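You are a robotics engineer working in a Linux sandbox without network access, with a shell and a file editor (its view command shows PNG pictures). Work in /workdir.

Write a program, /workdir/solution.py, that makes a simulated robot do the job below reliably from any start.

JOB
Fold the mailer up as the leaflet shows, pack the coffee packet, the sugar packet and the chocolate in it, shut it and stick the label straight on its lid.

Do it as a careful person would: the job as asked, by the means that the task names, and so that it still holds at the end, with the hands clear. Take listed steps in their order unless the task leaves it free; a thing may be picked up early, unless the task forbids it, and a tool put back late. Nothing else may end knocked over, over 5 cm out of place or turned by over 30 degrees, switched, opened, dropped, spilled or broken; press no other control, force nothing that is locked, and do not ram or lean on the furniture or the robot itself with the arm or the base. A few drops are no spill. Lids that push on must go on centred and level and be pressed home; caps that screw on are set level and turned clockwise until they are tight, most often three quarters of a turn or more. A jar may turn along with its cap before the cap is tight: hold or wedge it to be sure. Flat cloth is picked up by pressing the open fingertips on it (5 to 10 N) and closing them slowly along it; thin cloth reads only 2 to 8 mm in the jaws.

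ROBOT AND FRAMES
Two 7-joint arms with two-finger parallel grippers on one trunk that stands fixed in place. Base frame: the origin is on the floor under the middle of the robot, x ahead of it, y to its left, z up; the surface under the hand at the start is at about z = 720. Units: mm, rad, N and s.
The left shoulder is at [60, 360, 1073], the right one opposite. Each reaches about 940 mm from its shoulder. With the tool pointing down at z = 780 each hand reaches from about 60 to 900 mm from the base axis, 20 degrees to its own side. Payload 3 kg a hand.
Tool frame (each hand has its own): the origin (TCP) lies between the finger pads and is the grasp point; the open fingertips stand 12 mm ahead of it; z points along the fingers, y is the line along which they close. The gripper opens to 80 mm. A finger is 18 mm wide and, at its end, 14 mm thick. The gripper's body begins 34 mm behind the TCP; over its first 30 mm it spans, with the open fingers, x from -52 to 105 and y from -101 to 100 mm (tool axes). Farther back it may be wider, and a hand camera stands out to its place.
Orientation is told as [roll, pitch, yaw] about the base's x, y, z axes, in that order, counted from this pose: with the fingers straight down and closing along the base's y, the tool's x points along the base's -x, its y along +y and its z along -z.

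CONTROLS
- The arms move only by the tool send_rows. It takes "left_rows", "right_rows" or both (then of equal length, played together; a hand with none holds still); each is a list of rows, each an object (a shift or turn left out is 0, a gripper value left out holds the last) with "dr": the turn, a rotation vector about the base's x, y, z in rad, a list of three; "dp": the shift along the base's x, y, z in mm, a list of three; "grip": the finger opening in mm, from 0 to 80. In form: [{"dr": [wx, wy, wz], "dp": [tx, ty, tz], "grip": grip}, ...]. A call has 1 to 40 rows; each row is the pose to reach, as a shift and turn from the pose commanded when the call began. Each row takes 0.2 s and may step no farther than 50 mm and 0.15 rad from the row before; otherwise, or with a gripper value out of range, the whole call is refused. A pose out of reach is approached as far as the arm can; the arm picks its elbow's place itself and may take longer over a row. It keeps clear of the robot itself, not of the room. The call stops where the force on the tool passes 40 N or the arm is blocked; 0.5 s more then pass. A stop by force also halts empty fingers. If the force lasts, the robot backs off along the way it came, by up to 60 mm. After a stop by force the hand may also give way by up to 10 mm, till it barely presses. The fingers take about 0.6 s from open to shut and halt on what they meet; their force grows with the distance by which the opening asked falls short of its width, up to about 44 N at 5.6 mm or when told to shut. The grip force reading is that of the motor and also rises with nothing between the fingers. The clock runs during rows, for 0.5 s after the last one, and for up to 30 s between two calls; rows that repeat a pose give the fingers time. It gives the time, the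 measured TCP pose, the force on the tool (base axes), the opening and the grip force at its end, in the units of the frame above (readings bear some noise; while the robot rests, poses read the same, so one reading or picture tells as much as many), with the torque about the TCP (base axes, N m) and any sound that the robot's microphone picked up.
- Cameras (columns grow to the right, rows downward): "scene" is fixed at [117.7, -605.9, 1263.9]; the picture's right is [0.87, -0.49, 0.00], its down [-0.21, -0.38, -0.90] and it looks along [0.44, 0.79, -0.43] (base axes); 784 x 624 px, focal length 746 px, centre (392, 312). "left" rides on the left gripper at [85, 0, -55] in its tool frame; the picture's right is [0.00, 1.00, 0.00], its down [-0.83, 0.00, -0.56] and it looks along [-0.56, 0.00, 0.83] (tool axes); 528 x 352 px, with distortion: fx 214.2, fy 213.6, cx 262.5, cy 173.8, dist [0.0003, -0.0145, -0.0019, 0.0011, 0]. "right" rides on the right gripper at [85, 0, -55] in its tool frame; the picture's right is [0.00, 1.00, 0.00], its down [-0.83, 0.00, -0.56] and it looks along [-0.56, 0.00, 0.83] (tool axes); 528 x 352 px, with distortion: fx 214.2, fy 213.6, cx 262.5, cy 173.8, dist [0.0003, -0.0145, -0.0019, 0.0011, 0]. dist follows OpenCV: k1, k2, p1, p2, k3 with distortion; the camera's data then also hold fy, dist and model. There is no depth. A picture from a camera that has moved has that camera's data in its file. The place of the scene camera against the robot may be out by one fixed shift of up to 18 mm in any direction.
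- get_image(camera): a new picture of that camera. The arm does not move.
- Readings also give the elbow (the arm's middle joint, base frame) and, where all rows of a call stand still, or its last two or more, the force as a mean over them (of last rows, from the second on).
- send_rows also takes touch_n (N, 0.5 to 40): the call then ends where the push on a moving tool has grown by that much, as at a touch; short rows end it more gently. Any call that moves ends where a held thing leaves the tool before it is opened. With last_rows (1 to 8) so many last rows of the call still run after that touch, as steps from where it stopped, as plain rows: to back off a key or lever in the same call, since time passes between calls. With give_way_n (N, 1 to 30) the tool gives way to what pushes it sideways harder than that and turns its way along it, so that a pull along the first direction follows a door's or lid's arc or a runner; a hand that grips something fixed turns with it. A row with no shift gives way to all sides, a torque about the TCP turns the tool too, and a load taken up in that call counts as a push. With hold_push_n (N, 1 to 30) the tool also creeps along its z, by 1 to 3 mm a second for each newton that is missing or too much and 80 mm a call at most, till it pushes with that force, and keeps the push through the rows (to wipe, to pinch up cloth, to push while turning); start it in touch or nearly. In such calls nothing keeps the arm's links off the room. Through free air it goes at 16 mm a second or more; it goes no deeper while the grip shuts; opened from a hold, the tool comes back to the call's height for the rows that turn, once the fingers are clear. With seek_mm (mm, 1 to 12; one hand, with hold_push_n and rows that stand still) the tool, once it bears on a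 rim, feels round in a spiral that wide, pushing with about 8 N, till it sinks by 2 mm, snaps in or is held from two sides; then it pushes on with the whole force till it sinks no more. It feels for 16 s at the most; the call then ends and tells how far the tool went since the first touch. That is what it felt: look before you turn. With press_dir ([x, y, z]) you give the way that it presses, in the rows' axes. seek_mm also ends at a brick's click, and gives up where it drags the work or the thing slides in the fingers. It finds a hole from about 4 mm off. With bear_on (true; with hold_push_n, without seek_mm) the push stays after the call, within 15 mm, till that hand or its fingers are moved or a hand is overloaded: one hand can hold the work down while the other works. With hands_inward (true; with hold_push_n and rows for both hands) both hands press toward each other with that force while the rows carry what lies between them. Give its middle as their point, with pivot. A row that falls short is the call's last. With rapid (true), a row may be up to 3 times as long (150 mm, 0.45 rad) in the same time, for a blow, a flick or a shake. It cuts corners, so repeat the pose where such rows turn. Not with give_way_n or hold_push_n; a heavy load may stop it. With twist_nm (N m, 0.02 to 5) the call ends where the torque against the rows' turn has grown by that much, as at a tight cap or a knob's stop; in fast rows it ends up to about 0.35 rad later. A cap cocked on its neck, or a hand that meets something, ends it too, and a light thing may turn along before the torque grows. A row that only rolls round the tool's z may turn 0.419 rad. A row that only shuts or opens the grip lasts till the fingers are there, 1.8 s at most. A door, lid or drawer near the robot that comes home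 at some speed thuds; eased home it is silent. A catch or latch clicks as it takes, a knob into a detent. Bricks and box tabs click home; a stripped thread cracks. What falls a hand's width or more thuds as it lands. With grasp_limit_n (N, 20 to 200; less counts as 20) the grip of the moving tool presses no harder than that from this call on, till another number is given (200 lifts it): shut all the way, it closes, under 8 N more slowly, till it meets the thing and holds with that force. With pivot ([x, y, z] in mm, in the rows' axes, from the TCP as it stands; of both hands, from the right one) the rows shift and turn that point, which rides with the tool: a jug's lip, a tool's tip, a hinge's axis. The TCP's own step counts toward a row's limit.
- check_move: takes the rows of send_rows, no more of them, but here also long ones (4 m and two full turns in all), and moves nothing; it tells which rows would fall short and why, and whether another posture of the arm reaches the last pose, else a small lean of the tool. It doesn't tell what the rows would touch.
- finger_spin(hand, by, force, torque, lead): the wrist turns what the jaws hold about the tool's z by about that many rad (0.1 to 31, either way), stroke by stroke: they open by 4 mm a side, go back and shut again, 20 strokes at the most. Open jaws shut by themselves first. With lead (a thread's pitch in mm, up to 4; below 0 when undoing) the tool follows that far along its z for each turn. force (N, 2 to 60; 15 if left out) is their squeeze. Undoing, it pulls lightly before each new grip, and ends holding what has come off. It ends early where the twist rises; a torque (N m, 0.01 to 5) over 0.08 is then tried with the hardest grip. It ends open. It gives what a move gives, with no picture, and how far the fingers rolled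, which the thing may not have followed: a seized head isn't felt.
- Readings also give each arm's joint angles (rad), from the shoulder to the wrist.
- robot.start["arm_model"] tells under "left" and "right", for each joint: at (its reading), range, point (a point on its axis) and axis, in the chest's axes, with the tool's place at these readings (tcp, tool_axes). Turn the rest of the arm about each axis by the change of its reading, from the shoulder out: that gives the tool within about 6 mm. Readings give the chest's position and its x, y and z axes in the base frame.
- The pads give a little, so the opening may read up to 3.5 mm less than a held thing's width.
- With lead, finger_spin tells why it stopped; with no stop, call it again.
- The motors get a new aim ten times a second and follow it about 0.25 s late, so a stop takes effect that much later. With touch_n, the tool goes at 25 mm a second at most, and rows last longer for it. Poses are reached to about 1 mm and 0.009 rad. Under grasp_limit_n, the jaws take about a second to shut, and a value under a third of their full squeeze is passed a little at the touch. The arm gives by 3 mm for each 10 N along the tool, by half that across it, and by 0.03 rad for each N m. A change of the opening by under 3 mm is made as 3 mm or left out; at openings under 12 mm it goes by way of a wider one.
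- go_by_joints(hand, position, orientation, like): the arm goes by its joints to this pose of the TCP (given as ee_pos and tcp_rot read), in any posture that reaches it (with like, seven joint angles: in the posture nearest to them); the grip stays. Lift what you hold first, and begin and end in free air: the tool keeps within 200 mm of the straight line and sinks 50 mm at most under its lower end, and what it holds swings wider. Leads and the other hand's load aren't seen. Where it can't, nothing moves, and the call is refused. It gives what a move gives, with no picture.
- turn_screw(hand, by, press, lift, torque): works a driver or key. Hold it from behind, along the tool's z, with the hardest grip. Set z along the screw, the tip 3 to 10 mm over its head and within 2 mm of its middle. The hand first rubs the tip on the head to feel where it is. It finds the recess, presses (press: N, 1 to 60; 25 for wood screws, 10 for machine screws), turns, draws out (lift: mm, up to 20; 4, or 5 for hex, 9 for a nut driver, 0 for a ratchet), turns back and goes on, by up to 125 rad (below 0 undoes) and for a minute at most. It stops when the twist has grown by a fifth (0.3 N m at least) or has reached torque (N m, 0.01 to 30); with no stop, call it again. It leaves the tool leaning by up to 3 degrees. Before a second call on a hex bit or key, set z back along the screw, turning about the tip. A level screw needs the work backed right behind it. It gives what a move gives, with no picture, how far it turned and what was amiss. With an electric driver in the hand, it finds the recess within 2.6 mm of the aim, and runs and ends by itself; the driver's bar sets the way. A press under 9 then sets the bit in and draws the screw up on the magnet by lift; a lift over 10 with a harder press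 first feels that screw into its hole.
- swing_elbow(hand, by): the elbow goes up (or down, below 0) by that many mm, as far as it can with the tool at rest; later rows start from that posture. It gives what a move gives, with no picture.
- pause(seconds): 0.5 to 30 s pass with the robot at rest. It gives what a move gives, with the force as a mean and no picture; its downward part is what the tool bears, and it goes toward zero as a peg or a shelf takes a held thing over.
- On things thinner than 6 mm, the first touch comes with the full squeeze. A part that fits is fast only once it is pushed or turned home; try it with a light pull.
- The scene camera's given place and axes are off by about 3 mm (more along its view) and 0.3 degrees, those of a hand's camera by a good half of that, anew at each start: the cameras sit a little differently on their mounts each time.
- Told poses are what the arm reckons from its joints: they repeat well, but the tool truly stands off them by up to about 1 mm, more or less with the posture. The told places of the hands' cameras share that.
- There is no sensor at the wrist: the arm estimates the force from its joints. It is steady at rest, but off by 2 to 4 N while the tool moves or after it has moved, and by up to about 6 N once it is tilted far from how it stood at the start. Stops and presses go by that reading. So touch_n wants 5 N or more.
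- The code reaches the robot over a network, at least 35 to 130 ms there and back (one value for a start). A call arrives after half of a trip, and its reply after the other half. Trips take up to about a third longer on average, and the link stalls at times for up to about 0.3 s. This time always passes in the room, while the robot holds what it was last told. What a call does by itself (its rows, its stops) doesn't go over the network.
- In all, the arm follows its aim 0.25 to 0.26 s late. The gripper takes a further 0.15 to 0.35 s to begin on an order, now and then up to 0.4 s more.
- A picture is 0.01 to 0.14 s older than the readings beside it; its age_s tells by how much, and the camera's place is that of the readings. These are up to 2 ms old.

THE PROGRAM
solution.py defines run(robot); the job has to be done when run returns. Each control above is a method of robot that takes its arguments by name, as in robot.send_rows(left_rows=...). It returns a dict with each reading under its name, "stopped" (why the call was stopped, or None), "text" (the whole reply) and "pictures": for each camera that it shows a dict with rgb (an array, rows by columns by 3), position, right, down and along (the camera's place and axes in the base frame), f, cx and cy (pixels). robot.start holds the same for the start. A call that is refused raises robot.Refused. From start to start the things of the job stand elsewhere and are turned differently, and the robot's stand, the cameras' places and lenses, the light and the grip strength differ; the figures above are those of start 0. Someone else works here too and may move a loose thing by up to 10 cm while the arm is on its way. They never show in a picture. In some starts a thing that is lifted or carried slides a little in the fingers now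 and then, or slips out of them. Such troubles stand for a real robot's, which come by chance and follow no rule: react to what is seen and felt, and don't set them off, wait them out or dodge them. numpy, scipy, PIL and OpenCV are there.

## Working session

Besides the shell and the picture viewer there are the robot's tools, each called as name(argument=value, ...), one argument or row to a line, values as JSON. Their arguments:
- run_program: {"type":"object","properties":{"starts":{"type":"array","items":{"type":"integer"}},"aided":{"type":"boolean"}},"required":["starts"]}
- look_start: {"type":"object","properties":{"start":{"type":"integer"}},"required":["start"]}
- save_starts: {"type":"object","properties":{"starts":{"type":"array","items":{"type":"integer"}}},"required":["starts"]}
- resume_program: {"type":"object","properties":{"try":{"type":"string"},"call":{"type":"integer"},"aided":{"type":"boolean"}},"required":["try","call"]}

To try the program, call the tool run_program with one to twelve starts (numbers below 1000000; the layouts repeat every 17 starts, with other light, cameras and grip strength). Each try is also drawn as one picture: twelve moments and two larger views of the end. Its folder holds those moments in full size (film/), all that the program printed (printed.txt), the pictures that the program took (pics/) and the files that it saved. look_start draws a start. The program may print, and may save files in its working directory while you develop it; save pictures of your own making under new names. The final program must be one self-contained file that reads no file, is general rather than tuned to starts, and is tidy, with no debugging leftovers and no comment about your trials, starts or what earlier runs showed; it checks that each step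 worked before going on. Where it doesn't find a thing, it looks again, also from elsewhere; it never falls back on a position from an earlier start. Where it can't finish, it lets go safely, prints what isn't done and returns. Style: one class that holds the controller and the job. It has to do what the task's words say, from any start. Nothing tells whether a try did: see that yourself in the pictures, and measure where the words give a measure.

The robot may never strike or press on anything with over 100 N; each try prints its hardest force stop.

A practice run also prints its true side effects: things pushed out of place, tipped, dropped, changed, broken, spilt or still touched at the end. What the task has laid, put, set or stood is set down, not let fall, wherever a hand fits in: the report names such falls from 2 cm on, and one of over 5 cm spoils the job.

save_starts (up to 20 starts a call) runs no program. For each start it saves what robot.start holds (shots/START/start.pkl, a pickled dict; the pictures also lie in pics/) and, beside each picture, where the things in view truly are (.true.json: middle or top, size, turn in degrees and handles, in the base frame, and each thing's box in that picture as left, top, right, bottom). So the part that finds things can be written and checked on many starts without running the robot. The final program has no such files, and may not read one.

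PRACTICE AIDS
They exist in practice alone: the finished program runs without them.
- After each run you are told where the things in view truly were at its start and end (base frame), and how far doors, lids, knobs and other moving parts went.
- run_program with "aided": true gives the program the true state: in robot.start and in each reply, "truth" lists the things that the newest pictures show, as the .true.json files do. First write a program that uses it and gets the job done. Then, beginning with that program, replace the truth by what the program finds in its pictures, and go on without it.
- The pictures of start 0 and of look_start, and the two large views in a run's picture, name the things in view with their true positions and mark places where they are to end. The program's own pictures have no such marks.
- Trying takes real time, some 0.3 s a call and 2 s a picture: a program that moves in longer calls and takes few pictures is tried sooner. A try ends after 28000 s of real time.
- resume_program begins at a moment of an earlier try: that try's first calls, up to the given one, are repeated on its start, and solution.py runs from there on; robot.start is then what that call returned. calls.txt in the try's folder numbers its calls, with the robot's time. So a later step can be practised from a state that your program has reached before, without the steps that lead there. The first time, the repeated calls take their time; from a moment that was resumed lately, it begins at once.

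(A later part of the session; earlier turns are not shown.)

run_program(
  starts=[228,229,230,231,232,233,234,235,236,237,238,239],
)

```text
start 228: the program ran to its end; ended at 1133 s after 563 calls; force stops 0; side effects: none; picture: runs/128_start228/film.png
truly, at the start (base frame, mm): mailer middle [485.0, -36.0, 721.0], turned -91.0 degrees; coffee packet middle [521.0, 327.0, 738.0], turned -94.0 degrees; mailer inside top [489.0, -36.0, 723.0], turned -91.0 degrees; sugar packet middle [608.0, 315.0, 737.0], turned -99.0 degrees; chocolate middle [695.0, 304.0, 736.0], turned -95.0 degrees; label middle [667.0, -465.0, 795.0], turned -89.0 degrees; order board middle [615.0, 315.0, 735.0], turned -97.0 degrees; mailer left inner wall middle [490.0, 188.0, 721.0], turned to 0.0 degrees (shut 90.0, open 0.0); mailer right back ear middle [587.0, -175.0, 721.0], turned to 0.0 degrees (shut 90.0, open 0.0); mailer right outer wall middle [482.0, -181.0, 721.0], turned to 0.0 degrees (shut 90.0, open 0.0); mailer left wall top middle [490.0, 149.0, 721.0], turned to 0.0 degrees (shut 90.0, open 0.0); mailer left back ear middle [593.0, 98.0, 721.0], turned to 0.0 degrees (shut 90.0, open 0.0); mailer right wall top middle [481.0, -221.0, 721.0], turned to 0.0 degrees (shut 90.0, open 0.0); mailer back wall middle [591.0, -38.0, 721.0], turned to -0.0 degrees (shut 90.0, open 0.0); mailer right inner wall middle [480.0, -260.0, 721.0], turned to 0.0 degrees (shut 90.0, open 0.0); mailer left outer wall middle [489.0, 109.0, 721.0], turned to 0.0 degrees (shut 90.0, open 0.0)
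truly, at the end (base frame, mm): mailer middle [456.0, -4.0, 721.0], turned -90.0 degrees; label middle [462.0, -22.0, 794.0], turned -90.0 degrees; mailer left wall top middle [456.0, 101.0, 795.0], turned to 79.7 degrees (shut 90.0, open 0.0); mailer right wall top middle [456.0, -110.0, 795.0], turned to 79.7 degrees (shut 90.0, open 0.0); mailer left lid wing middle [457.0, 93.0, 765.0], turned to 89.2 degrees (shut 90.0, open 0.0); mailer right lid wing middle [457.0, -102.0, 764.0], turned to 89.2 degrees (shut 90.0, open 0.0); mailer left outer wall middle [456.0, 104.0, 758.0], turned to 89.7 degrees (shut 90.0, open 0.0); mailer right outer wall middle [456.0, -113.0, 758.0], turned to 89.7 degrees (shut 90.0, open 0.0); mailer left inner wall middle [456.0, 97.0, 760.0], turned to 99.7 degrees (shut 90.0, open 0.0); mailer right inner wall middle [456.0, -106.0, 760.0], turned to 99.7 degrees (shut 90.0, open 0.0); mailer lid middle [457.0, -4.0, 792.0], turned to 91.5 degrees (shut 90.0, open 0.0); mailer front wall middle [387.0, -4.0, 758.0], turned to 89.4 degrees (shut 90.0, open 0.0); mailer tuck flap middle [390.0, -4.0, 757.0], turned to 88.1 degrees (shut 90.0, open 0.0); mailer back wall middle [525.0, -4.0, 758.0], turned to 90.5 degrees (shut 90.0, open 0.0); order board middle [615.0, 315.0, 735.0], turned -97.0 degrees; label feeder middle [693.0, -465.0, 757.0], turned -89.0 degrees
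truly, parts that move: mailer left inner wall turns from 90 (shut) to 0 (open) degrees: 0 at the start, -0.2 to 108.5 on the way, 99.7 at the end; mailer right back ear turns from 90 (shut) to 0 (open) degrees: 0 at the start, -42.9 to 149.3 on the way, 89.6 at the end; mailer right outer wall turns from 90 (shut) to 0 (open) degrees: 0 at the start, 0 to 90.4 on the way, 89.7 at the end; mailer left wall top turns from 90 (shut) to 0 (open) degrees: 0 at the start, -0.3 to 99.7 on the way, 79.7 at the end; mailer left back ear turns from 90 (shut) to 0 (open) degrees: 0 at the start, -42.9 to 150.9 on the way, 89.6 at the end; mailer right wall top turns from 90 (shut) to 0 (open) degrees: 0 at the start, -0.2 to 99.5 on the way, 79.7 at the end; mailer back wall turns from 90 (shut) to 0 (open) degrees: -0 at the start, -1.3 to 151.7 on the way, 90.5 at the end; mailer right inner wall turns from 90 (shut) to 0 (open) degrees: 0 at the start, -0.1 to 110.6 on the way, 99.7 at the end
The mailer is folded, packed, shut and labelled.

start 229: the program ran to its end; ended at 1156 s after 573 calls; force stops 1, the hardest at 40 N; side effects: none; picture: runs/128_start229/film.png
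truly, at the start (base frame, mm): mailer middle [511.0, -18.0, 721.0], turned -105.0 degrees; coffee packet middle [611.0, 332.0, 738.0], turned -80.0 degrees; mailer inside top [515.0, -19.0, 723.0], turned -105.0 degrees; sugar packet middle [699.0, 343.0, 737.0], turned -85.0 degrees; chocolate middle [786.0, 354.0, 736.0], turned -81.0 degrees; label middle [672.0, -367.0, 795.0], turned -84.0 degrees; mailer right lid wing middle [684.0, -191.0, 721.0], turned to 0.0 degrees (shut 90.0, open 0.0); mailer right back ear middle [578.0, -176.0, 721.0], turned to 0.0 degrees (shut 90.0, open 0.0); mailer back wall middle [614.0, -44.0, 721.0], turned to -0.0 degrees (shut 90.0, open 0.0); mailer lid middle [714.0, -70.0, 721.0], turned to 0.0 degrees (shut 90.0, open 0.0); mailer right outer wall middle [475.0, -158.0, 721.0], turned to 0.0 degrees (shut 90.0, open 0.0); label feeder middle [698.0, -364.0, 757.0], turned -84.0 degrees; mailer right wall top middle [465.0, -197.0, 721.0], turned to 0.0 degrees (shut 90.0, open 0.0); mailer tuck flap middle [811.0, -96.0, 721.0], turned to -0.0 degrees (shut 90.0, open 0.0); mailer left inner wall middle [568.0, 199.0, 721.0], turned to 0.0 degrees (shut 90.0, open 0.0); mailer right inner wall middle [455.0, -235.0, 721.0], turned to 0.0 degrees (shut 90.0, open 0.0)
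truly, at the end (base frame, mm): label middle [461.0, -16.0, 794.0], turned -89.0 degrees; mailer right wall top middle [461.0, -105.0, 795.0], turned to 80.9 degrees (shut 90.0, open 0.0); mailer left wall top middle [455.0, 105.0, 795.0], turned to 80.1 degrees (shut 90.0, open 0.0); mailer right lid wing middle [462.0, -98.0, 764.0], turned to 89.2 degrees (shut 90.0, open 0.0); mailer left lid wing middle [456.0, 97.0, 765.0], turned to 89.2 degrees (shut 90.0, open 0.0); mailer right outer wall middle [461.0, -109.0, 758.0], turned to 89.7 degrees (shut 90.0, open 0.0); mailer left outer wall middle [455.0, 108.0, 758.0], turned to 89.7 degrees (shut 90.0, open 0.0); mailer right inner wall middle [461.0, -102.0, 760.0], turned to 98.5 degrees (shut 90.0, open 0.0); mailer left inner wall middle [455.0, 101.0, 760.0], turned to 99.3 degrees (shut 90.0, open 0.0); mailer lid middle [459.0, 0.0, 792.0], turned to 91.5 degrees (shut 90.0, open 0.0); mailer front wall middle [389.0, -2.0, 758.0], turned to 89.3 degrees (shut 90.0, open 0.0); mailer back wall middle [527.0, 2.0, 758.0], turned to 90.5 degrees (shut 90.0, open 0.0); label feeder middle [698.0, -364.0, 757.0], turned -84.0 degrees; order board middle [706.0, 344.0, 735.0], turned -83.0 degrees
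truly, parts that move: mailer right lid wing turns from 90 (shut) to 0 (open) degrees: 0 at the start, -96.4 to 150.9 on the way, 89.2 at the end; mailer right back ear turns from 90 (shut) to 0 (open) degrees: 0 at the start, -37.6 to 152.6 on the way, 89.6 at the end; mailer back wall turns from 90 (shut) to 0 (open) degrees: -0 at the start, -1.3 to 150.3 on the way, 90.5 at the end; mailer lid turns from 90 (shut) to 0 (open) degrees: 0 at the start, -5.4 to 91.5 on the way, 91.5 at the end; mailer right outer wall turns from 90 (shut) to 0 (open) degrees: 0 at the start, 0 to 90.4 on the way, 89.7 at the end; mailer right wall top turns from 90 (shut) to 0 (open) degrees: 0 at the start, -0.1 to 99.3 on the way, 80.9 at the end; mailer tuck flap turns from 90 (shut) to 0 (open) degrees: -0 at the start, -0 to 111.4 on the way, 88.1 at the end; mailer left inner wall turns from 90 (shut) to 0 (open) degrees: 0 at the start, 0 to 110.7 on the way, 99.3 at the end
The mailer is folded, packed, shut and labelled.

start 230: the program ran to its end; ended at 1139 s after 547 calls; force stops 2, the hardest at 60 N; side effects: none; picture: runs/128_start230/film.png
truly, at the start (base frame, mm): mailer middle [429.0, -23.0, 721.0], turned -80.0 degrees; coffee packet middle [645.0, 465.0, 738.0], turned -177.0 degrees; mailer inside top [433.0, -22.0, 723.0], turned -80.0 degrees; sugar packet middle [644.0, 377.0, 737.0], turned 178.0 degrees; chocolate middle [644.0, 289.0, 736.0], turned -178.0 degrees; label middle [591.0, -372.0, 795.0], turned -94.0 degrees; mailer right back ear middle [556.0, -139.0, 721.0], turned to 0.0 degrees (shut 90.0, open 0.0); mailer right wall top middle [462.0, -205.0, 721.0], turned to 0.0 degrees (shut 90.0, open 0.0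); mailer right outer wall middle [455.0, -166.0, 721.0], turned to 0.0 degrees (shut 90.0, open 0.0); mailer left inner wall middle [390.0, 198.0, 721.0], turned to 0.0 degrees (shut 90.0, open 0.0); mailer right inner wall middle [469.0, -244.0, 721.0], turned to 0.0 degrees (shut 90.0, open 0.0); mailer right lid wing middle [658.0, -109.0, 721.0], turned to 0.0 degrees (shut 90.0, open 0.0); mailer left wall top middle [397.0, 159.0, 721.0], turned to 0.0 degrees (shut 90.0, open 0.0); mailer left back ear middle [508.0, 129.0, 721.0], turned to 0.0 degrees (shut 90.0, open 0.0); label feeder middle [617.0, -374.0, 757.0], turned -94.0 degrees; order board middle [644.0, 370.0, 735.0], turned 180.0 degrees
truly, at the end (base frame, mm): label middle [457.0, -19.0, 794.0], turned -91.0 degrees; mailer left wall top middle [459.0, 104.0, 795.0], turned to 79.8 degrees (shut 90.0, open 0.0); mailer right wall top middle [457.0, -106.0, 795.0], turned to 80.1 degrees (shut 90.0, open 0.0); mailer left lid wing middle [460.0, 97.0, 765.0], turned to 89.2 degrees (shut 90.0, open 0.0); mailer right lid wing middle [458.0, -98.0, 764.0], turned to 89.2 degrees (shut 90.0, open 0.0); mailer left outer wall middle [459.0, 108.0, 758.0], turned to 89.7 degrees (shut 90.0, open 0.0); mailer right outer wall middle [457.0, -109.0, 758.0], turned to 89.7 degrees (shut 90.0, open 0.0); mailer left inner wall middle [459.0, 101.0, 760.0], turned to 99.6 degrees (shut 90.0, open 0.0); mailer right inner wall middle [457.0, -102.0, 760.0], turned to 99.2 degrees (shut 90.0, open 0.0); mailer lid middle [459.0, -1.0, 792.0], turned to 91.5 degrees (shut 90.0, open 0.0); mailer front wall middle [389.0, 0.0, 758.0], turned to 89.3 degrees (shut 90.0, open 0.0); mailer back wall middle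 [527.0, -1.0, 758.0], turned to 90.5 degrees (shut 90.0, open 0.0); label feeder middle [617.0, -374.0, 757.0], turned -94.0 degrees; order board middle [644.0, 370.0, 735.0], turned 180.0 degrees
truly, parts that move: mailer right back ear turns from 90 (shut) to 0 (open) degrees: 0 at the start, -44.2 to 151.3 on the way, 89.6 at the end; mailer right wall top turns from 90 (shut) to 0 (open) degrees: 0 at the start, -0.1 to 99.5 on the way, 80.1 at the end; mailer right outer wall turns from 90 (shut) to 0 (open) degrees: 0 at the start, -0.2 to 90.3 on the way, 89.7 at the end; mailer left inner wall turns from 90 (shut) to 0 (open) degrees: 0 at the start, -0.1 to 110.1 on the way, 99.6 at the end; mailer right inner wall turns from 90 (shut) to 0 (open) degrees: 0 at the start, -0.1 to 106.3 on the way, 99.2 at the end; mailer right lid wing turns from 90 (shut) to 0 (open) degrees: 0 at the start, -94.9 to 152 on the way, 89.2 at the end; mailer left wall top turns from 90 (shut) to 0 (open) degrees: 0 at the start, -0.1 to 99.2 on the way, 79.8 at the end; mailer left back ear turns from 90 (shut) to 0 (open) degrees: 0 at the start, -44.2 to 148.9 on the way, 89.6 at the end
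The mailer is folded, packed, shut and labelled.

start 231: the program ran to its end; ended at 1068 s after 534 calls; force stops 0; side effects: none; picture: runs/128_start231/film.png
truly, at the start (base frame, mm): mailer middle [502.0, 31.0, 721.0], turned -99.0 degrees; coffee packet middle [567.0, 423.0, 738.0], turned -101.0 degrees; mailer inside top [506.0, 30.0, 723.0], turned -99.0 degrees; sugar packet middle [652.0, 403.0, 737.0], turned -106.0 degrees; chocolate middle [738.0, 382.0, 736.0], turned -102.0 degrees; label middle [658.0, -249.0, 795.0], turned -103.0 degrees; mailer right outer wall middle [479.0, -113.0, 721.0], turned to 0.0 degrees (shut 90.0, open 0.0); mailer right wall top middle [473.0, -152.0, 721.0], turned to 0.0 degrees (shut 90.0, open 0.0); mailer right back ear middle [583.0, -120.0, 721.0], turned to 0.0 degrees (shut 90.0, open 0.0); mailer right inner wall middle [467.0, -191.0, 721.0], turned to 0.0 degrees (shut 90.0, open 0.0); mailer right front ear middle [377.0, -88.0, 721.0], turned to -0.0 degrees (shut 90.0, open 0.0); label feeder middle [683.0, -255.0, 757.0], turned -103.0 degrees; mailer back wall middle [606.0, 14.0, 721.0], turned to -0.0 degrees (shut 90.0, open 0.0); mailer right lid wing middle [690.0, -125.0, 721.0], turned to 0.0 degrees (shut 90.0, open 0.0); order board middle [659.0, 401.0, 735.0], turned -104.0 degrees; mailer front wall middle [398.0, 47.0, 721.0], turned to 0.0 degrees (shut 90.0, open 0.0)
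truly, at the end (base frame, mm): mailer middle [457.0, -2.0, 721.0], turned -90.0 degrees; label middle [461.0, -19.0, 794.0], turned -90.0 degrees; mailer left wall top middle [457.0, 103.0, 795.0], turned to 79.8 degrees (shut 90.0, open 0.0); mailer right wall top middle [458.0, -107.0, 795.0], turned to 78.6 degrees (shut 90.0, open 0.0); mailer left lid wing middle [458.0, 95.0, 765.0], turned to 89.2 degrees (shut 90.0, open 0.0); mailer right lid wing middle [458.0, -100.0, 764.0], turned to 89.2 degrees (shut 90.0, open 0.0); mailer left outer wall middle [457.0, 106.0, 758.0], turned to 89.7 degrees (shut 90.0, open 0.0); mailer right outer wall middle [458.0, -111.0, 758.0], turned to 89.7 degrees (shut 90.0, open 0.0); mailer left inner wall middle [457.0, 99.0, 760.0], turned to 99.5 degrees (shut 90.0, open 0.0); mailer right inner wall middle [458.0, -104.0, 760.0], turned to 100.7 degrees (shut 90.0, open 0.0); mailer lid middle [458.0, -2.0, 792.0], turned to 91.4 degrees (shut 90.0, open 0.0); mailer front wall middle [388.0, -2.0, 758.0], turned to 89.4 degrees (shut 90.0, open 0.0); mailer back wall middle [526.0, -2.0, 758.0], turned to 90.5 degrees (shut 90.0, open 0.0); label feeder middle [683.0, -255.0, 757.0], turned -103.0 degrees; order board middle [659.0, 401.0, 735.0], turned -104.0 degrees; corn mill crank middle [560.0, -629.0, 905.0], turned to -0.0 degrees (shut 0.0, open 360.0)
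truly, parts that move: mailer right outer wall turns from 90 (shut) to 0 (open) degrees: 0 at the start, -0.1 to 90.3 on the way, 89.7 at the end; mailer right wall top turns from 90 (shut) to 0 (open) degrees: 0 at the start, -0.2 to 99.8 on the way, 78.6 at the end; mailer right back ear turns from 90 (shut) to 0 (open) degrees: 0 at the start, -48.3 to 152.4 on the way, 89.6 at the end; mailer right inner wall turns from 90 (shut) to 0 (open) degrees: 0 at the start, -0.2 to 118.4 on the way, 100.7 at the end; mailer right front ear turns from 90 (shut) to 0 (open) degrees: -0 at the start, -0 to 143.3 on the way, 89.6 at the end; mailer back wall turns from 90 (shut) to 0 (open) degrees: -0 at the start, -1.4 to 153.1 on the way, 90.5 at the end; mailer right lid wing turns from 90 (shut) to 0 (open) degrees: 0 at the start, -95.4 to 149.9 on the way, 89.2 at the end; mailer front wall turns from 90 (shut) to 0 (open) degrees: 0 at the start, -5.4 to 90.3 on the way, 89.4 at the end
The mailer is folded, packed, shut and labelled.

start 232: the program ran to its end; ended at 1134 s after 544 calls; force stops 0; side effects: none; picture: runs/128_start232/film.png
truly, at the start (base frame, mm): mailer middle [468.0, 56.0, 721.0], turned -100.0 degrees; coffee packet middle [670.0, 275.0, 738.0], turned -5.0 degrees; mailer inside top [472.0, 56.0, 723.0], turned -100.0 degrees; sugar packet middle [682.0, 362.0, 737.0], turned -10.0 degrees; chocolate middle [693.0, 449.0, 736.0], turned -6.0 degrees; label middle [662.0, -340.0, 795.0], turned -117.0 degrees; mailer left inner wall middle [508.0, 277.0, 721.0], turned to 0.0 degrees (shut 90.0, open 0.0); mailer left wall top middle [501.0, 238.0, 721.0], turned to 0.0 degrees (shut 90.0, open 0.0);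 mailer left front ear middle [390.0, 209.0, 721.0], turned to -0.0 degrees (shut 90.0, open 0.0); mailer left outer wall middle [494.0, 199.0, 721.0], turned to 0.0 degrees (shut 90.0, open 0.0); mailer right lid wing middle [654.0, -103.0, 721.0], turned to 0.0 degrees (shut 90.0, open 0.0); mailer right back ear middle [547.0, -96.0, 721.0], turned to 0.0 degrees (shut 90.0, open 0.0); label feeder middle [686.0, -352.0, 757.0], turned -117.0 degrees; mailer left back ear middle [595.0, 172.0, 721.0], turned to 0.0 degrees (shut 90.0, open 0.0); mailer lid middle [675.0, 20.0, 721.0], turned to 0.0 degrees (shut 90.0, open 0.0); order board middle [683.0, 369.0, 735.0], turned -8.0 degrees
truly, at the end (base frame, mm): label middle [456.0, -19.0, 794.0], turned -90.0 degrees; mailer left wall top middle [457.0, 104.0, 795.0], turned to 80.1 degrees (shut 90.0, open 0.0); mailer right wall top middle [458.0, -106.0, 795.0], turned to 79.4 degrees (shut 90.0, open 0.0); mailer left lid wing middle [458.0, 96.0, 765.0], turned to 89.2 degrees (shut 90.0, open 0.0); mailer left outer wall middle [457.0, 107.0, 758.0], turned to 89.7 degrees (shut 90.0, open 0.0); mailer right lid wing middle [459.0, -98.0, 764.0], turned to 89.2 degrees (shut 90.0, open 0.0); mailer right outer wall middle [458.0, -110.0, 758.0], turned to 89.7 degrees (shut 90.0, open 0.0); mailer left inner wall middle [457.0, 100.0, 760.0], turned to 99.3 degrees (shut 90.0, open 0.0); mailer right inner wall middle [458.0, -102.0, 760.0], turned to 100.0 degrees (shut 90.0, open 0.0); mailer lid middle [458.0, -1.0, 792.0], turned to 91.5 degrees (shut 90.0, open 0.0); mailer front wall middle [388.0, -1.0, 758.0], turned to 89.3 degrees (shut 90.0, open 0.0); mailer tuck flap middle [391.0, -1.0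, 757.0], turned to 88.1 degrees (shut 90.0, open 0.0); mailer back wall middle [526.0, -1.0, 758.0], turned to 90.5 degrees (shut 90.0, open 0.0); label feeder middle [686.0, -352.0, 757.0], turned -117.0 degrees; order board middle [683.0, 369.0, 735.0], turned -8.0 degrees
truly, parts that move: mailer left inner wall turns from 90 (shut) to 0 (open) degrees: 0 at the start, 0 to 107.3 on the way, 99.3 at the end; mailer left wall top turns from 90 (shut) to 0 (open) degrees: 0 at the start, 0 to 99.5 on the way, 80.1 at the end; mailer left front ear turns from 90 (shut) to 0 (open) degrees: -0 at the start, -0 to 142.9 on the way, 89.6 at the end; mailer left outer wall turns from 90 (shut) to 0 (open) degrees: 0 at the start, 0 to 90.3 on the way, 89.7 at the end; mailer right lid wing turns from 90 (shut) to 0 (open) degrees: 0 at the start, -95.7 to 151.4 on the way, 89.2 at the end; mailer right back ear turns from 90 (shut) to 0 (open) degrees: 0 at the start, -47.2 to 149.9 on the way, 89.6 at the end; mailer left back ear turns from 90 (shut) to 0 (open) degrees: 0 at the start, -47.2 to 152.9 on the way, 89.6 at the end; mailer lid turns from 90 (shut) to 0 (open) degrees: 0 at the start, -5 to 91.5 on the way, 91.5 at the end
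The mailer is folded, packed, shut and labelled.

start 233: the program ran to its end; ended at 1104 s after 550 calls; force stops 0; side effects: none; picture: runs/128_start233/film.png
truly, at the start (base frame, mm): mailer middle [410.0, 99.0, 721.0], turned -85.0 degrees; coffee packet middle [500.0, 544.0, 738.0], turned -99.0 degrees; mailer inside top [414.0, 99.0, 723.0], turned -85.0 degrees; sugar packet middle [586.0, 526.0, 737.0], turned -104.0 degrees; chocolate middle [672.0, 509.0, 736.0], turned -100.0 degrees; label middle [606.0, -206.0, 795.0], turned -65.0 degrees; mailer right back ear middle [526.0, -27.0, 721.0], turned to 0.0 degrees (shut 90.0, open 0.0); mailer right lid wing middle [631.0, -5.0, 721.0], turned to 0.0 degrees (shut 90.0, open 0.0); mailer back wall middle [515.0, 109.0, 721.0], turned to -0.0 degrees (shut 90.0, open 0.0); mailer right outer wall middle [423.0, -45.0, 721.0], turned to 0.0 degrees (shut 90.0, open 0.0); mailer lid middle [618.0, 119.0, 721.0], turned to -0.0 degrees (shut 90.0, open 0.0); mailer right wall top middle [427.0, -85.0, 721.0], turned to 0.0 degrees (shut 90.0, open 0.0); mailer right inner wall middle [431.0, -124.0, 721.0], turned to 0.0 degrees (shut 90.0, open 0.0); order board middle [593.0, 525.0, 735.0], turned -102.0 degrees; label feeder middle [630.0, -195.0, 757.0], turned -65.0 degrees; mailer left inner wall middle [389.0, 322.0, 721.0], turned to 0.0 degrees (shut 90.0, open 0.0)
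truly, at the end (base frame, mm): label middle [459.0, -14.0, 794.0], turned -89.0 degrees; mailer right wall top middle [459.0, -103.0, 795.0], turned to 79.5 degrees (shut 90.0, open 0.0); mailer left wall top middle [455.0, 107.0, 795.0], turned to 79.3 degrees (shut 90.0, open 0.0); mailer right lid wing middle [459.0, -95.0, 764.0], turned to 89.2 degrees (shut 90.0, open 0.0); mailer left lid wing middle [456.0, 99.0, 765.0], turned to 89.2 degrees (shut 90.0, open 0.0); mailer right outer wall middle [459.0, -107.0, 758.0], turned to 89.7 degrees (shut 90.0, open 0.0); mailer left outer wall middle [455.0, 110.0, 758.0], turned to 89.7 degrees (shut 90.0, open 0.0); mailer right inner wall middle [459.0, -99.0, 760.0], turned to 99.9 degrees (shut 90.0, open 0.0); mailer left inner wall middle [455.0, 103.0, 760.0], turned to 100.1 degrees (shut 90.0, open 0.0); mailer right front ear middle [421.0, -104.0, 757.0], turned to 89.6 degrees (shut 90.0, open 0.0); mailer lid middle [458.0, 2.0, 792.0], turned to 91.4 degrees (shut 90.0, open 0.0); label feeder middle [630.0, -195.0, 757.0], turned -65.0 degrees; mailer front wall middle [388.0, 1.0, 758.0], turned to 89.3 degrees (shut 90.0, open 0.0); mailer tuck flap middle [391.0, 1.0, 757.0], turned to 88.3 degrees (shut 90.0, open 0.0); mailer back wall middle [526.0, 3.0, 758.0], turned to 90.6 degrees (shut 90.0, open 0.0); corn mill crank middle [510.0, -579.0, 905.0], turned to -0.0 degrees (shut 0.0, open 360.0)
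truly, parts that move: mailer right back ear turns from 90 (shut) to 0 (open) degrees: 0 at the start, -34.8 to 147.1 on the way, 89.6 at the end; mailer right lid wing turns from 90 (shut) to 0 (open) degrees: 0 at the start, -96.6 to 149.7 on the way, 89.2 at the end; mailer back wall turns from 90 (shut) to 0 (open) degrees: -0 at the start, -1.2 to 149.7 on the way, 90.6 at the end; mailer right outer wall turns from 90 (shut) to 0 (open) degrees: 0 at the start, 0 to 90.3 on the way, 89.7 at the end; mailer lid turns from 90 (shut) to 0 (open) degrees: -0 at the start, -5.3 to 91.4 on the way, 91.4 at the end; mailer right wall top turns from 90 (shut) to 0 (open) degrees: 0 at the start, -0.2 to 99.6 on the way, 79.5 at the end; mailer right inner wall turns from 90 (shut) to 0 (open) degrees: 0 at the start, -0.2 to 109.7 on the way, 99.9 at the end; mailer left inner wall turns from 90 (shut) to 0 (open) degrees: 0 at the start, 0 to 109.5 on the way, 100.1 at the end
The mailer is folded, packed, shut and labelled.

start 234: the program ran to its end; ended at 1124 s after 559 calls; force stops 1, the hardest at 40 N; side effects: none; picture: runs/128_start234/film.png
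truly, at the start (base frame, mm): mailer middle [437.0, 31.0, 721.0], turned -98.0 degrees; coffee packet middle [730.0, 400.0, 738.0], turned 61.0 degrees; mailer inside top [441.0, 30.0, 723.0], turned -98.0 degrees; sugar packet middle [656.0, 447.0, 737.0], turned 56.0 degrees; chocolate middle [582.0, 494.0, 736.0], turned 60.0 degrees; label middle [584.0, -307.0, 795.0], turned -103.0 degrees; mailer back wall middle [541.0, 17.0, 721.0], turned to -0.0 degrees (shut 90.0, open 0.0); mailer lid middle [644.0, 3.0, 721.0], turned to 0.0 degrees (shut 90.0, open 0.0); mailer right back ear middle [522.0, -118.0, 721.0], turned to 0.0 degrees (shut 90.0, open 0.0); mailer right lid wing middle [629.0, -120.0, 721.0], turned to 0.0 degrees (shut 90.0, open 0.0); mailer right outer wall middle [418.0, -113.0, 721.0], turned to 0.0 degrees (shut 90.0, open 0.0); mailer left back ear middle [558.0, 152.0, 721.0], turned to 0.0 degrees (shut 90.0, open 0.0); mailer left lid wing middle [662.0, 127.0, 721.0], turned to 0.0 degrees (shut 90.0, open 0.0); mailer right wall top middle [413.0, -152.0, 721.0], turned to 0.0 degrees (shut 90.0, open 0.0); mailer tuck flap middle [744.0, -10.0, 721.0], turned to -0.0 degrees (shut 90.0, open 0.0); mailer left outer wall middle [456.0, 175.0, 721.0], turned to 0.0 degrees (shut 90.0, open 0.0)
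truly, at the end (base frame, mm): label middle [458.0, -14.0, 794.0], turned -89.0 degrees; mailer right wall top middle [459.0, -103.0, 795.0], turned to 79.5 degrees (shut 90.0, open 0.0); mailer left wall top middle [453.0, 108.0, 795.0], turned to 78.1 degrees (shut 90.0, open 0.0); mailer right lid wing middle [460.0, -95.0, 764.0], turned to 89.2 degrees (shut 90.0, open 0.0); mailer right outer wall middle [459.0, -106.0, 758.0], turned to 89.7 degrees (shut 90.0, open 0.0); mailer left lid wing middle [454.0, 100.0, 765.0], turned to 89.2 degrees (shut 90.0, open 0.0); mailer right inner wall middle [459.0, -99.0, 760.0], turned to 99.8 degrees (shut 90.0, open 0.0); mailer left outer wall middle [453.0, 111.0, 758.0], turned to 89.7 degrees (shut 90.0, open 0.0); mailer left inner wall middle [453.0, 104.0, 760.0], turned to 101.2 degrees (shut 90.0, open 0.0); mailer lid middle [457.0, 2.0, 792.0], turned to 91.5 degrees (shut 90.0, open 0.0); label feeder middle [610.0, -312.0, 757.0], turned -103.0 degrees; mailer front wall middle [387.0, 1.0, 758.0], turned to 89.3 degrees (shut 90.0, open 0.0); mailer back wall middle [525.0, 4.0, 758.0], turned to 90.5 degrees (shut 90.0, open 0.0); order board middle [650.0, 451.0, 735.0], turned 58.0 degrees; corn mill crank middle [510.0, -629.0, 905.0], turned to -0.0 degrees (shut 0.0, open 360.0)
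truly, parts that move: mailer back wall turns from 90 (shut) to 0 (open) degrees: -0 at the start, -1.5 to 151.5 on the way, 90.5 at the end; mailer lid turns from 90 (shut) to 0 (open) degrees: 0 at the start, -4.5 to 91.5 on the way, 91.5 at the end; mailer right back ear turns from 90 (shut) to 0 (open) degrees: 0 at the start, -42 to 151.3 on the way, 89.6 at the end; mailer right lid wing turns from 90 (shut) to 0 (open) degrees: 0 at the start, -95.3 to 150.8 on the way, 89.2 at the end; mailer right outer wall turns from 90 (shut) to 0 (open) degrees: 0 at the start, 0 to 90.4 on the way, 89.7 at the end; mailer left back ear turns from 90 (shut) to 0 (open) degrees: 0 at the start, -42 to 150.9 on the way, 89.6 at the end; mailer left lid wing turns from 90 (shut) to 0 (open) degrees: 0 at the start, -96.1 to 150.6 on the way, 89.2 at the end; mailer right wall top turns from 90 (shut) to 0 (open) degrees: 0 at the start, -0.2 to 99.6 on the way, 79.5 at the end
The mailer is folded, packed, shut and labelled.

start 235: the program ran to its end; ended at 1124 s after 561 calls; force stops 0; side effects: none; picture: runs/128_start235/film.png
truly, at the start (base frame, mm): mailer middle [456.0, -27.0, 721.0], turned -87.0 degrees; coffee packet middle [636.0, 478.0, 738.0], turned -164.0 degrees; mailer inside top [460.0, -27.0, 723.0], turned -87.0 degrees; sugar packet middle [656.0, 392.0, 737.0], turned -169.0 degrees; chocolate middle [676.0, 307.0, 736.0], turned -165.0 degrees; label middle [625.0, -365.0, 795.0], turned -98.0 degrees; mailer right back ear middle [566.0, -159.0, 721.0], turned to 0.0 degrees (shut 90.0, open 0.0); mailer back wall middle [562.0, -22.0, 721.0], turned to -0.0 degrees (shut 90.0, open 0.0); mailer right outer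 wall middle [463.0, -172.0, 721.0], turned to 0.0 degrees (shut 90.0, open 0.0); mailer right wall top middle [464.0, -212.0, 721.0], turned to 0.0 degrees (shut 90.0, open 0.0); mailer right lid wing middle [672.0, -142.0, 721.0], turned to 0.0 degrees (shut 90.0, open 0.0); mailer right inner wall middle [466.0, -251.0, 721.0], turned to 0.0 degrees (shut 90.0, open 0.0); mailer lid middle [665.0, -18.0, 721.0], turned to 0.0 degrees (shut 90.0, open 0.0); mailer left inner wall middle [446.0, 197.0, 721.0], turned to 0.0 degrees (shut 90.0, open 0.0); mailer right front ear middle [358.0, -168.0, 721.0], turned to -0.0 degrees (shut 90.0, open 0.0); mailer left wall top middle [448.0, 158.0, 721.0], turned to 0.0 degrees (shut 90.0, open 0.0)
truly, at the end (base frame, mm): label middle [463.0, -23.0, 794.0], turned -91.0 degrees; mailer left wall top middle [462.0, 101.0, 795.0], turned to 78.9 degrees (shut 90.0, open 0.0); mailer right wall top middle [460.0, -109.0, 795.0], turned to 81.3 degrees (shut 90.0, open 0.0); mailer left lid wing middle [463.0, 93.0, 765.0], turned to 89.2 degrees (shut 90.0, open 0.0); mailer right lid wing middle [461.0, -102.0, 764.0], turned to 89.2 degrees (shut 90.0, open 0.0); mailer left outer wall middle [462.0, 104.0, 758.0], turned to 89.7 degrees (shut 90.0, open 0.0); mailer right outer wall middle [460.0, -113.0, 758.0], turned to 89.7 degrees (shut 90.0, open 0.0); mailer left inner wall middle [462.0, 97.0, 760.0], turned to 100.5 degrees (shut 90.0, open 0.0); mailer right inner wall middle [460.0, -106.0, 760.0], turned to 98.1 degrees (shut 90.0, open 0.0); mailer lid middle [462.0, -4.0, 792.0], turned to 91.5 degrees (shut 90.0, open 0.0); mailer front wall middle [392.0, -3.0, 758.0], turned to 89.3 degrees (shut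 90.0, open 0.0); mailer back wall middle [530.0, -5.0, 758.0], turned to 90.5 degrees (shut 90.0, open 0.0); label feeder middle [650.0, -369.0, 757.0], turned -98.0 degrees; order board middle [657.0, 385.0, 735.0], turned -167.0 degrees
truly, parts that move: mailer right back ear turns from 90 (shut) to 0 (open) degrees: 0 at the start, -43.9 to 150.2 on the way, 89.6 at the end; mailer back wall turns from 90 (shut) to 0 (open) degrees: -0 at the start, -1.3 to 151.9 on the way, 90.5 at the end; mailer right outer wall turns from 90 (shut) to 0 (open) degrees: 0 at the start, 0 to 90.3 on the way, 89.7 at the end; mailer right wall top turns from 90 (shut) to 0 (open) degrees: 0 at the start, -0.2 to 99.4 on the way, 81.3 at the end; mailer right lid wing turns from 90 (shut) to 0 (open) degrees: 0 at the start, -96.4 to 151.5 on the way, 89.2 at the end; mailer right inner wall turns from 90 (shut) to 0 (open) degrees: 0 at the start, -0.2 to 109.8 on the way, 98.1 at the end; mailer lid turns from 90 (shut) to 0 (open) degrees: 0 at the start, -4.7 to 91.5 on the way, 91.5 at the end; mailer left inner wall turns from 90 (shut) to 0 (open) degrees: 0 at the start, 0 to 113.3 on the way, 100.5 at the end
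The mailer is folded, packed, shut and labelled.

start 236: the program ran to its end; ended at 1152 s after 557 calls; force stops 0; side effects: none; picture: runs/128_start236/film.png
truly, at the start (base frame, mm): mailer middle [400.0, 102.0, 721.0], turned -84.0 degrees; coffee packet middle [452.0, 454.0, 738.0], turned -87.0 degrees; mailer inside top [404.0, 102.0, 723.0], turned -84.0 degrees; sugar packet middle [540.0, 454.0, 737.0], turned -92.0 degrees; chocolate middle [628.0, 454.0, 736.0], turned -88.0 degrees; label middle [581.0, -236.0, 795.0], turned -92.0 degrees; mailer right lid wing middle [623.0, 0.0, 721.0], turned to 0.0 degrees (shut 90.0, open 0.0); order board middle [547.0, 454.0, 735.0], turned -90.0 degrees; mailer right back ear middle [518.0, -23.0, 721.0], turned to 0.0 degrees (shut 90.0, open 0.0); mailer lid middle [608.0, 124.0, 721.0], turned to 0.0 degrees (shut 90.0, open 0.0); mailer left inner wall middle [376.0, 324.0, 721.0], turned to 0.0 degrees (shut 90.0, open 0.0); mailer leaflet middle [882.0, 87.0, 853.0], turned -90.0 degrees; mailer tuck flap middle [708.0, 135.0, 721.0], turned to -0.0 degrees (shut 90.0, open 0.0); mailer back wall middle [505.0, 113.0, 721.0], turned to -0.0 degrees (shut 90.0, open 0.0); mailer left wall top middle [380.0, 285.0, 721.0], turned to 0.0 degrees (shut 90.0, open 0.0); label feeder middle [607.0, -237.0, 757.0], turned -92.0 degrees
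truly, at the end (base frame, mm): mailer middle [459.0, 1.0, 721.0], turned -90.0 degrees; label middle [460.0, -16.0, 794.0], turned -90.0 degrees; mailer left wall top middle [460.0, 106.0, 795.0], turned to 77.1 degrees (shut 90.0, open 0.0); mailer right wall top middle [459.0, -104.0, 795.0], turned to 80.5 degrees (shut 90.0, open 0.0); mailer left lid wing middle [461.0, 98.0, 765.0], turned to 89.2 degrees (shut 90.0, open 0.0); mailer right lid wing middle [459.0, -96.0, 764.0], turned to 89.2 degrees (shut 90.0, open 0.0); mailer left outer wall middle [460.0, 109.0, 758.0], turned to 89.8 degrees (shut 90.0, open 0.0); mailer right outer wall middle [459.0, -108.0, 758.0], turned to 89.7 degrees (shut 90.0, open 0.0); mailer left inner wall middle [460.0, 102.0, 760.0], turned to 102.2 degrees (shut 90.0, open 0.0); mailer right inner wall middle [459.0, -100.0, 760.0], turned to 98.9 degrees (shut 90.0, open 0.0); mailer right front ear middle [421.0, -104.0, 757.0], turned to 89.6 degrees (shut 90.0, open 0.0); label feeder middle [607.0, -237.0, 757.0], turned -92.0 degrees; mailer lid middle [460.0, 1.0, 792.0], turned to 91.4 degrees (shut 90.0, open 0.0); mailer front wall middle [390.0, 1.0, 758.0], turned to 89.4 degrees (shut 90.0, open 0.0); mailer tuck flap middle [393.0, 1.0, 757.0], turned to 88.2 degrees (shut 90.0, open 0.0); mailer back wall middle [528.0, 1.0, 758.0], turned to 90.6 degrees (shut 90.0, open 0.0)
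truly, parts that move: mailer right lid wing turns from 90 (shut) to 0 (open) degrees: 0 at the start, -97.7 to 150 on the way, 89.2 at the end; mailer right back ear turns from 90 (shut) to 0 (open) degrees: 0 at the start, -42.3 to 152 on the way, 89.6 at the end; mailer lid turns from 90 (shut) to 0 (open) degrees: 0 at the start, -5.2 to 91.4 on the way, 91.4 at the end; mailer left inner wall turns from 90 (shut) to 0 (open) degrees: 0 at the start, 0 to 117.6 on the way, 102.2 at the end; mailer tuck flap turns from 90 (shut) to 0 (open) degrees: -0 at the start, -0.9 to 111.2 on the way, 88.2 at the end; mailer back wall turns from 90 (shut) to 0 (open) degrees: -0 at the start, -1.3 to 151.5 on the way, 90.6 at the end; mailer left wall top turns from 90 (shut) to 0 (open) degrees: 0 at the start, 0 to 99.5 on the way, 77.1 at the end; mailer left back ear turns from 90 (shut) to 0 (open) degrees: 0 at the start, -42.3 to 152.5 on the way, 89.6 at the end
The mailer is folded, packed, shut and labelled.

start 237: the program ran to its end; ended at 1152 s after 571 calls; force stops 0; side effects: none; picture: runs/128_start237/film.png
truly, at the start (base frame, mm): mailer middle [402.0, 37.0, 721.0], turned -101.0 degrees; coffee packet middle [453.0, 449.0, 738.0], turned -84.0 degrees; mailer inside top [406.0, 36.0, 723.0], turned -101.0 degrees; sugar packet middle [541.0, 454.0, 737.0], turned -89.0 degrees; chocolate middle [629.0, 459.0, 736.0], turned -85.0 degrees; label middle [546.0, -284.0, 795.0], turned -83.0 degrees; order board middle [548.0, 455.0, 735.0], turned -87.0 degrees; mailer left inner wall middle [446.0, 257.0, 721.0], turned to 0.0 degrees (shut 90.0, open 0.0); mailer right back ear middle [477.0, -117.0, 721.0], turned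 to 0.0 degrees (shut 90.0, open 0.0); mailer left wall top middle [438.0, 218.0, 721.0], turned to 0.0 degrees (shut 90.0, open 0.0); mailer back wall middle [506.0, 16.0, 721.0], turned to -0.0 degrees (shut 90.0, open 0.0); mailer right outer wall middle [373.0, -105.0, 721.0], turned to 0.0 degrees (shut 90.0, open 0.0); mailer right lid wing middle [584.0, -127.0, 721.0], turned to 0.0 degrees (shut 90.0, open 0.0); mailer right wall top middle [366.0, -144.0, 721.0], turned to 0.0 degrees (shut 90.0, open 0.0); mailer left outer wall middle [430.0, 179.0, 721.0], turned to 0.0 degrees (shut 90.0, open 0.0); mailer lid middle [607.0, -4.0, 721.0], turned to 0.0 degrees (shut 90.0, open 0.0)
truly, at the end (base frame, mm): label middle [458.0, -19.0, 794.0], turned -89.0 degrees; mailer left wall top middle [455.0, 104.0, 795.0], turned to 77.2 degrees (shut 90.0, open 0.0); mailer right wall top middle [460.0, -106.0, 795.0], turned to 79.1 degrees (shut 90.0, open 0.0); mailer left lid wing middle [456.0, 96.0, 765.0], turned to 89.2 degrees (shut 90.0, open 0.0); mailer right lid wing middle [460.0, -98.0, 764.0], turned to 89.2 degrees (shut 90.0, open 0.0); mailer left outer wall middle [455.0, 108.0, 758.0], turned to 89.8 degrees (shut 90.0, open 0.0); mailer right outer wall middle [460.0, -109.0, 758.0], turned to 89.7 degrees (shut 90.0, open 0.0); mailer left inner wall middle [455.0, 100.0, 760.0], turned to 102.1 degrees (shut 90.0, open 0.0); mailer right inner wall middle [459.0, -102.0, 760.0], turned to 100.2 degrees (shut 90.0, open 0.0); mailer right front ear middle [422.0, -107.0, 757.0], turned to 89.6 degrees (shut 90.0, open 0.0); label feeder middle [572.0, -281.0, 757.0], turned -83.0 degrees; mailer lid middle [458.0, -1.0, 792.0], turned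 to 91.4 degrees (shut 90.0, open 0.0); mailer front wall middle [388.0, -2.0, 758.0], turned to 89.3 degrees (shut 90.0, open 0.0); mailer tuck flap middle [391.0, -2.0, 757.0], turned to 88.2 degrees (shut 90.0, open 0.0); mailer back wall middle [526.0, 1.0, 758.0], turned to 90.6 degrees (shut 90.0, open 0.0); order board middle [548.0, 455.0, 735.0], turned -87.0 degrees
truly, parts that move: mailer left inner wall turns from 90 (shut) to 0 (open) degrees: 0 at the start, -0.1 to 115.6 on the way, 102.1 at the end; mailer right back ear turns from 90 (shut) to 0 (open) degrees: 0 at the start, -40.3 to 148.3 on the way, 89.6 at the end; mailer left wall top turns from 90 (shut) to 0 (open) degrees: 0 at the start, -0.1 to 99.5 on the way, 77.2 at the end; mailer back wall turns from 90 (shut) to 0 (open) degrees: -0 at the start, -1.2 to 151 on the way, 90.6 at the end; mailer right outer wall turns from 90 (shut) to 0 (open) degrees: 0 at the start, 0 to 90.4 on the way, 89.7 at the end; mailer right lid wing turns from 90 (shut) to 0 (open) degrees: 0 at the start, -97.1 to 151.1 on the way, 89.2 at the end; mailer right wall top turns from 90 (shut) to 0 (open) degrees: 0 at the start, -0.2 to 99.5 on the way, 79.1 at the end; mailer left outer wall turns from 90 (shut) to 0 (open) degrees: 0 at the start, -0.1 to 90.3 on the way, 89.8 at the end
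The mailer is folded, packed, shut and labelled.

start 238: the program ran to its end; ended at 1140 s after 544 calls; force stops 0; side effects: none; picture: runs/128_start238/film.png
truly, at the start (base frame, mm): mailer middle [459.0, 109.0, 721.0], turned -54.0 degrees; coffee packet middle [476.0, 484.0, 738.0], turned -85.0 degrees; mailer inside top [462.0, 111.0, 723.0], turned -54.0 degrees; sugar packet middle [564.0, 487.0, 737.0], turned -90.0 degrees; chocolate middle [652.0, 490.0, 736.0], turned -86.0 degrees; label middle [600.0, -202.0, 795.0], turned -71.0 degrees; mailer right back ear middle [623.0, 59.0, 721.0], turned to 0.0 degrees (shut 90.0, open 0.0); mailer right outer wall middle [543.0, -9.0, 721.0], turned to 0.0 degrees (shut 90.0, open 0.0); mailer right wall top middle [567.0, -41.0, 721.0], turned to 0.0 degrees (shut 90.0, open 0.0); mailer right inner wall middle [590.0, -73.0, 721.0], turned to 0.0 degrees (shut 90.0, open 0.0); order board middle [571.0, 487.0, 735.0], turned -88.0 degrees; mailer right lid wing middle [702.0, 131.0, 721.0], turned to 0.0 degrees (shut 90.0, open 0.0); mailer back wall middle [544.0, 171.0, 721.0], turned to -0.0 degrees (shut 90.0, open 0.0); label feeder middle [625.0, -193.0, 757.0], turned -71.0 degrees; mailer right front ear middle [454.0, -62.0, 721.0], turned to -0.0 degrees (shut 90.0, open 0.0); mailer lid middle [629.0, 232.0, 721.0], turned to 0.0 degrees (shut 90.0, open 0.0)
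truly, at the end (base frame, mm): mailer middle [459.0, -1.0, 721.0], turned -89.0 degrees; label middle [462.0, -18.0, 794.0], turned -89.0 degrees; mailer right wall top middle [461.0, -106.0, 795.0], turned to 77.4 degrees (shut 90.0, open 0.0); mailer left wall top middle [457.0, 104.0, 795.0], turned to 79.2 degrees (shut 90.0, open 0.0); mailer left lid wing middle [458.0, 96.0, 765.0], turned to 89.2 degrees (shut 90.0, open 0.0); mailer right lid wing middle [462.0, -99.0, 764.0], turned to 89.2 degrees (shut 90.0, open 0.0); mailer left outer wall middle [457.0, 107.0, 758.0], turned to 89.7 degrees (shut 90.0, open 0.0); mailer right outer wall middle [461.0, -110.0, 758.0], turned to 89.7 degrees (shut 90.0, open 0.0); mailer right inner wall middle [461.0, -103.0, 760.0], turned to 101.9 degrees (shut 90.0, open 0.0); mailer left inner wall middle [457.0, 100.0, 760.0], turned to 100.1 degrees (shut 90.0, open 0.0); mailer lid middle [460.0, -1.0, 792.0], turned to 91.5 degrees (shut 90.0, open 0.0); label feeder middle [625.0, -193.0, 757.0], turned -71.0 degrees; mailer front wall middle [389.0, -3.0, 758.0], turned to 89.4 degrees (shut 90.0, open 0.0); mailer back wall middle [527.0, 0.0, 758.0], turned to 90.5 degrees (shut 90.0, open 0.0); corn mill crank middle [510.0, -579.0, 905.0], turned to -0.0 degrees (shut 0.0, open 360.0); order board middle [571.0, 487.0, 735.0], turned -88.0 degrees
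truly, parts that move: mailer right back ear turns from 90 (shut) to 0 (open) degrees: 0 at the start, -45 to 149.7 on the way, 89.6 at the end; mailer right outer wall turns from 90 (shut) to 0 (open) degrees: 0 at the start, 0 to 90.4 on the way, 89.7 at the end; mailer right wall top turns from 90 (shut) to 0 (open) degrees: 0 at the start, -0.1 to 99.4 on the way, 77.4 at the end; mailer right inner wall turns from 90 (shut) to 0 (open) degrees: 0 at the start, -0.1 to 110.2 on the way, 101.9 at the end; mailer right lid wing turns from 90 (shut) to 0 (open) degrees: 0 at the start, -96.2 to 150.2 on the way, 89.2 at the end; mailer back wall turns from 90 (shut) to 0 (open) degrees: -0 at the start, -1.3 to 152.2 on the way, 90.5 at the end; mailer right front ear turns from 90 (shut) to 0 (open) degrees: -0 at the start, -0 to 143.5 on the way, 89.6 at the end; mailer lid turns from 90 (shut) to 0 (open) degrees: 0 at the start, -5.2 to 91.5 on the way, 91.5 at the end
The mailer is folded, packed, shut and labelled.

start 239: the program ran to its end; ended at 1205 s after 578 calls; force stops 0; side effects: none; picture: runs/128_start239/film.png
truly, at the start (base frame, mm): mailer middle [502.0, -48.0, 721.0], turned -85.0 degrees; coffee packet middle [772.0, 346.0, 738.0], turned 82.0 degrees; mailer inside top [506.0, -48.0, 723.0], turned -85.0 degrees; sugar packet middle [685.0, 363.0, 737.0], turned 77.0 degrees; chocolate middle [599.0, 380.0, 736.0], turned 81.0 degrees; label middle [669.0, -373.0, 795.0], turned -108.0 degrees; mailer right outer wall middle [514.0, -193.0, 721.0], turned to 0.0 degrees (shut 90.0, open 0.0); mailer right wall top middle [517.0, -233.0, 721.0], turned to 0.0 degrees (shut 90.0, open 0.0); mailer right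 front ear middle [409.0, -193.0, 721.0], turned to -0.0 degrees (shut 90.0, open 0.0); mailer right back ear middle [617.0, -176.0, 721.0], turned to 0.0 degrees (shut 90.0, open 0.0); mailer front wall middle [397.0, -57.0, 721.0], turned to 0.0 degrees (shut 90.0, open 0.0); mailer back wall middle [607.0, -40.0, 721.0], turned to -0.0 degrees (shut 90.0, open 0.0); mailer right inner wall middle [520.0, -272.0, 721.0], turned to 0.0 degrees (shut 90.0, open 0.0); order board middle [678.0, 365.0, 735.0], turned 79.0 degrees; mailer right lid wing middle [722.0, -156.0, 721.0], turned to 0.0 degrees (shut 90.0, open 0.0); mailer left outer wall middle [490.0, 96.0, 721.0], turned to 0.0 degrees (shut 90.0, open 0.0)
truly, at the end (base frame, mm): label middle [462.0, -19.0, 794.0], turned -90.0 degrees; mailer left wall top middle [461.0, 103.0, 795.0], turned to 80.3 degrees (shut 90.0, open 0.0); mailer right wall top middle [462.0, -107.0, 795.0], turned to 80.8 degrees (shut 90.0, open 0.0); mailer left lid wing middle [461.0, 95.0, 765.0], turned to 89.2 degrees (shut 90.0, open 0.0); mailer right lid wing middle [462.0, -99.0, 764.0], turned to 89.2 degrees (shut 90.0, open 0.0); mailer left outer wall middle [461.0, 106.0, 758.0], turned to 89.7 degrees (shut 90.0, open 0.0); mailer right outer wall middle [462.0, -111.0, 758.0], turned to 89.7 degrees (shut 90.0, open 0.0); mailer left inner wall middle [461.0, 99.0, 760.0], turned to 99.1 degrees (shut 90.0, open 0.0); mailer right inner wall middle [462.0, -103.0, 760.0], turned to 98.6 degrees (shut 90.0, open 0.0); mailer lid middle [462.0, -2.0, 792.0], turned to 91.2 degrees (shut 90.0, open 0.0); mailer front wall middle [392.0, -2.0, 758.0], turned to 89.3 degrees (shut 90.0, open 0.0); mailer back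 wall middle [530.0, -2.0, 758.0], turned to 90.7 degrees (shut 90.0, open 0.0); label feeder middle [694.0, -381.0, 757.0], turned -108.0 degrees; order board middle [678.0, 365.0, 735.0], turned 79.0 degrees
truly, parts that move: mailer right outer wall turns from 90 (shut) to 0 (open) degrees: 0 at the start, 0 to 90.4 on the way, 89.7 at the end; mailer right wall top turns from 90 (shut) to 0 (open) degrees: 0 at the start, -0.1 to 99.6 on the way, 80.8 at the end; mailer right front ear turns from 90 (shut) to 0 (open) degrees: -0 at the start, -0 to 145.5 on the way, 89.6 at the end; mailer right back ear turns from 90 (shut) to 0 (open) degrees: 0 at the start, -42.7 to 152.7 on the way, 89.6 at the end; mailer front wall turns from 90 (shut) to 0 (open) degrees: 0 at the start, -5.2 to 90.8 on the way, 89.3 at the end; mailer back wall turns from 90 (shut) to 0 (open) degrees: -0 at the start, -1.2 to 151.6 on the way, 90.7 at the end; mailer right inner wall turns from 90 (shut) to 0 (open) degrees: 0 at the start, 0 to 109.6 on the way, 98.6 at the end; mailer right lid wing turns from 90 (shut) to 0 (open) degrees: 0 at the start, -96.9 to 150 on the way, 89.2 at the end
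The mailer is folded, packed, shut and labelled.
```

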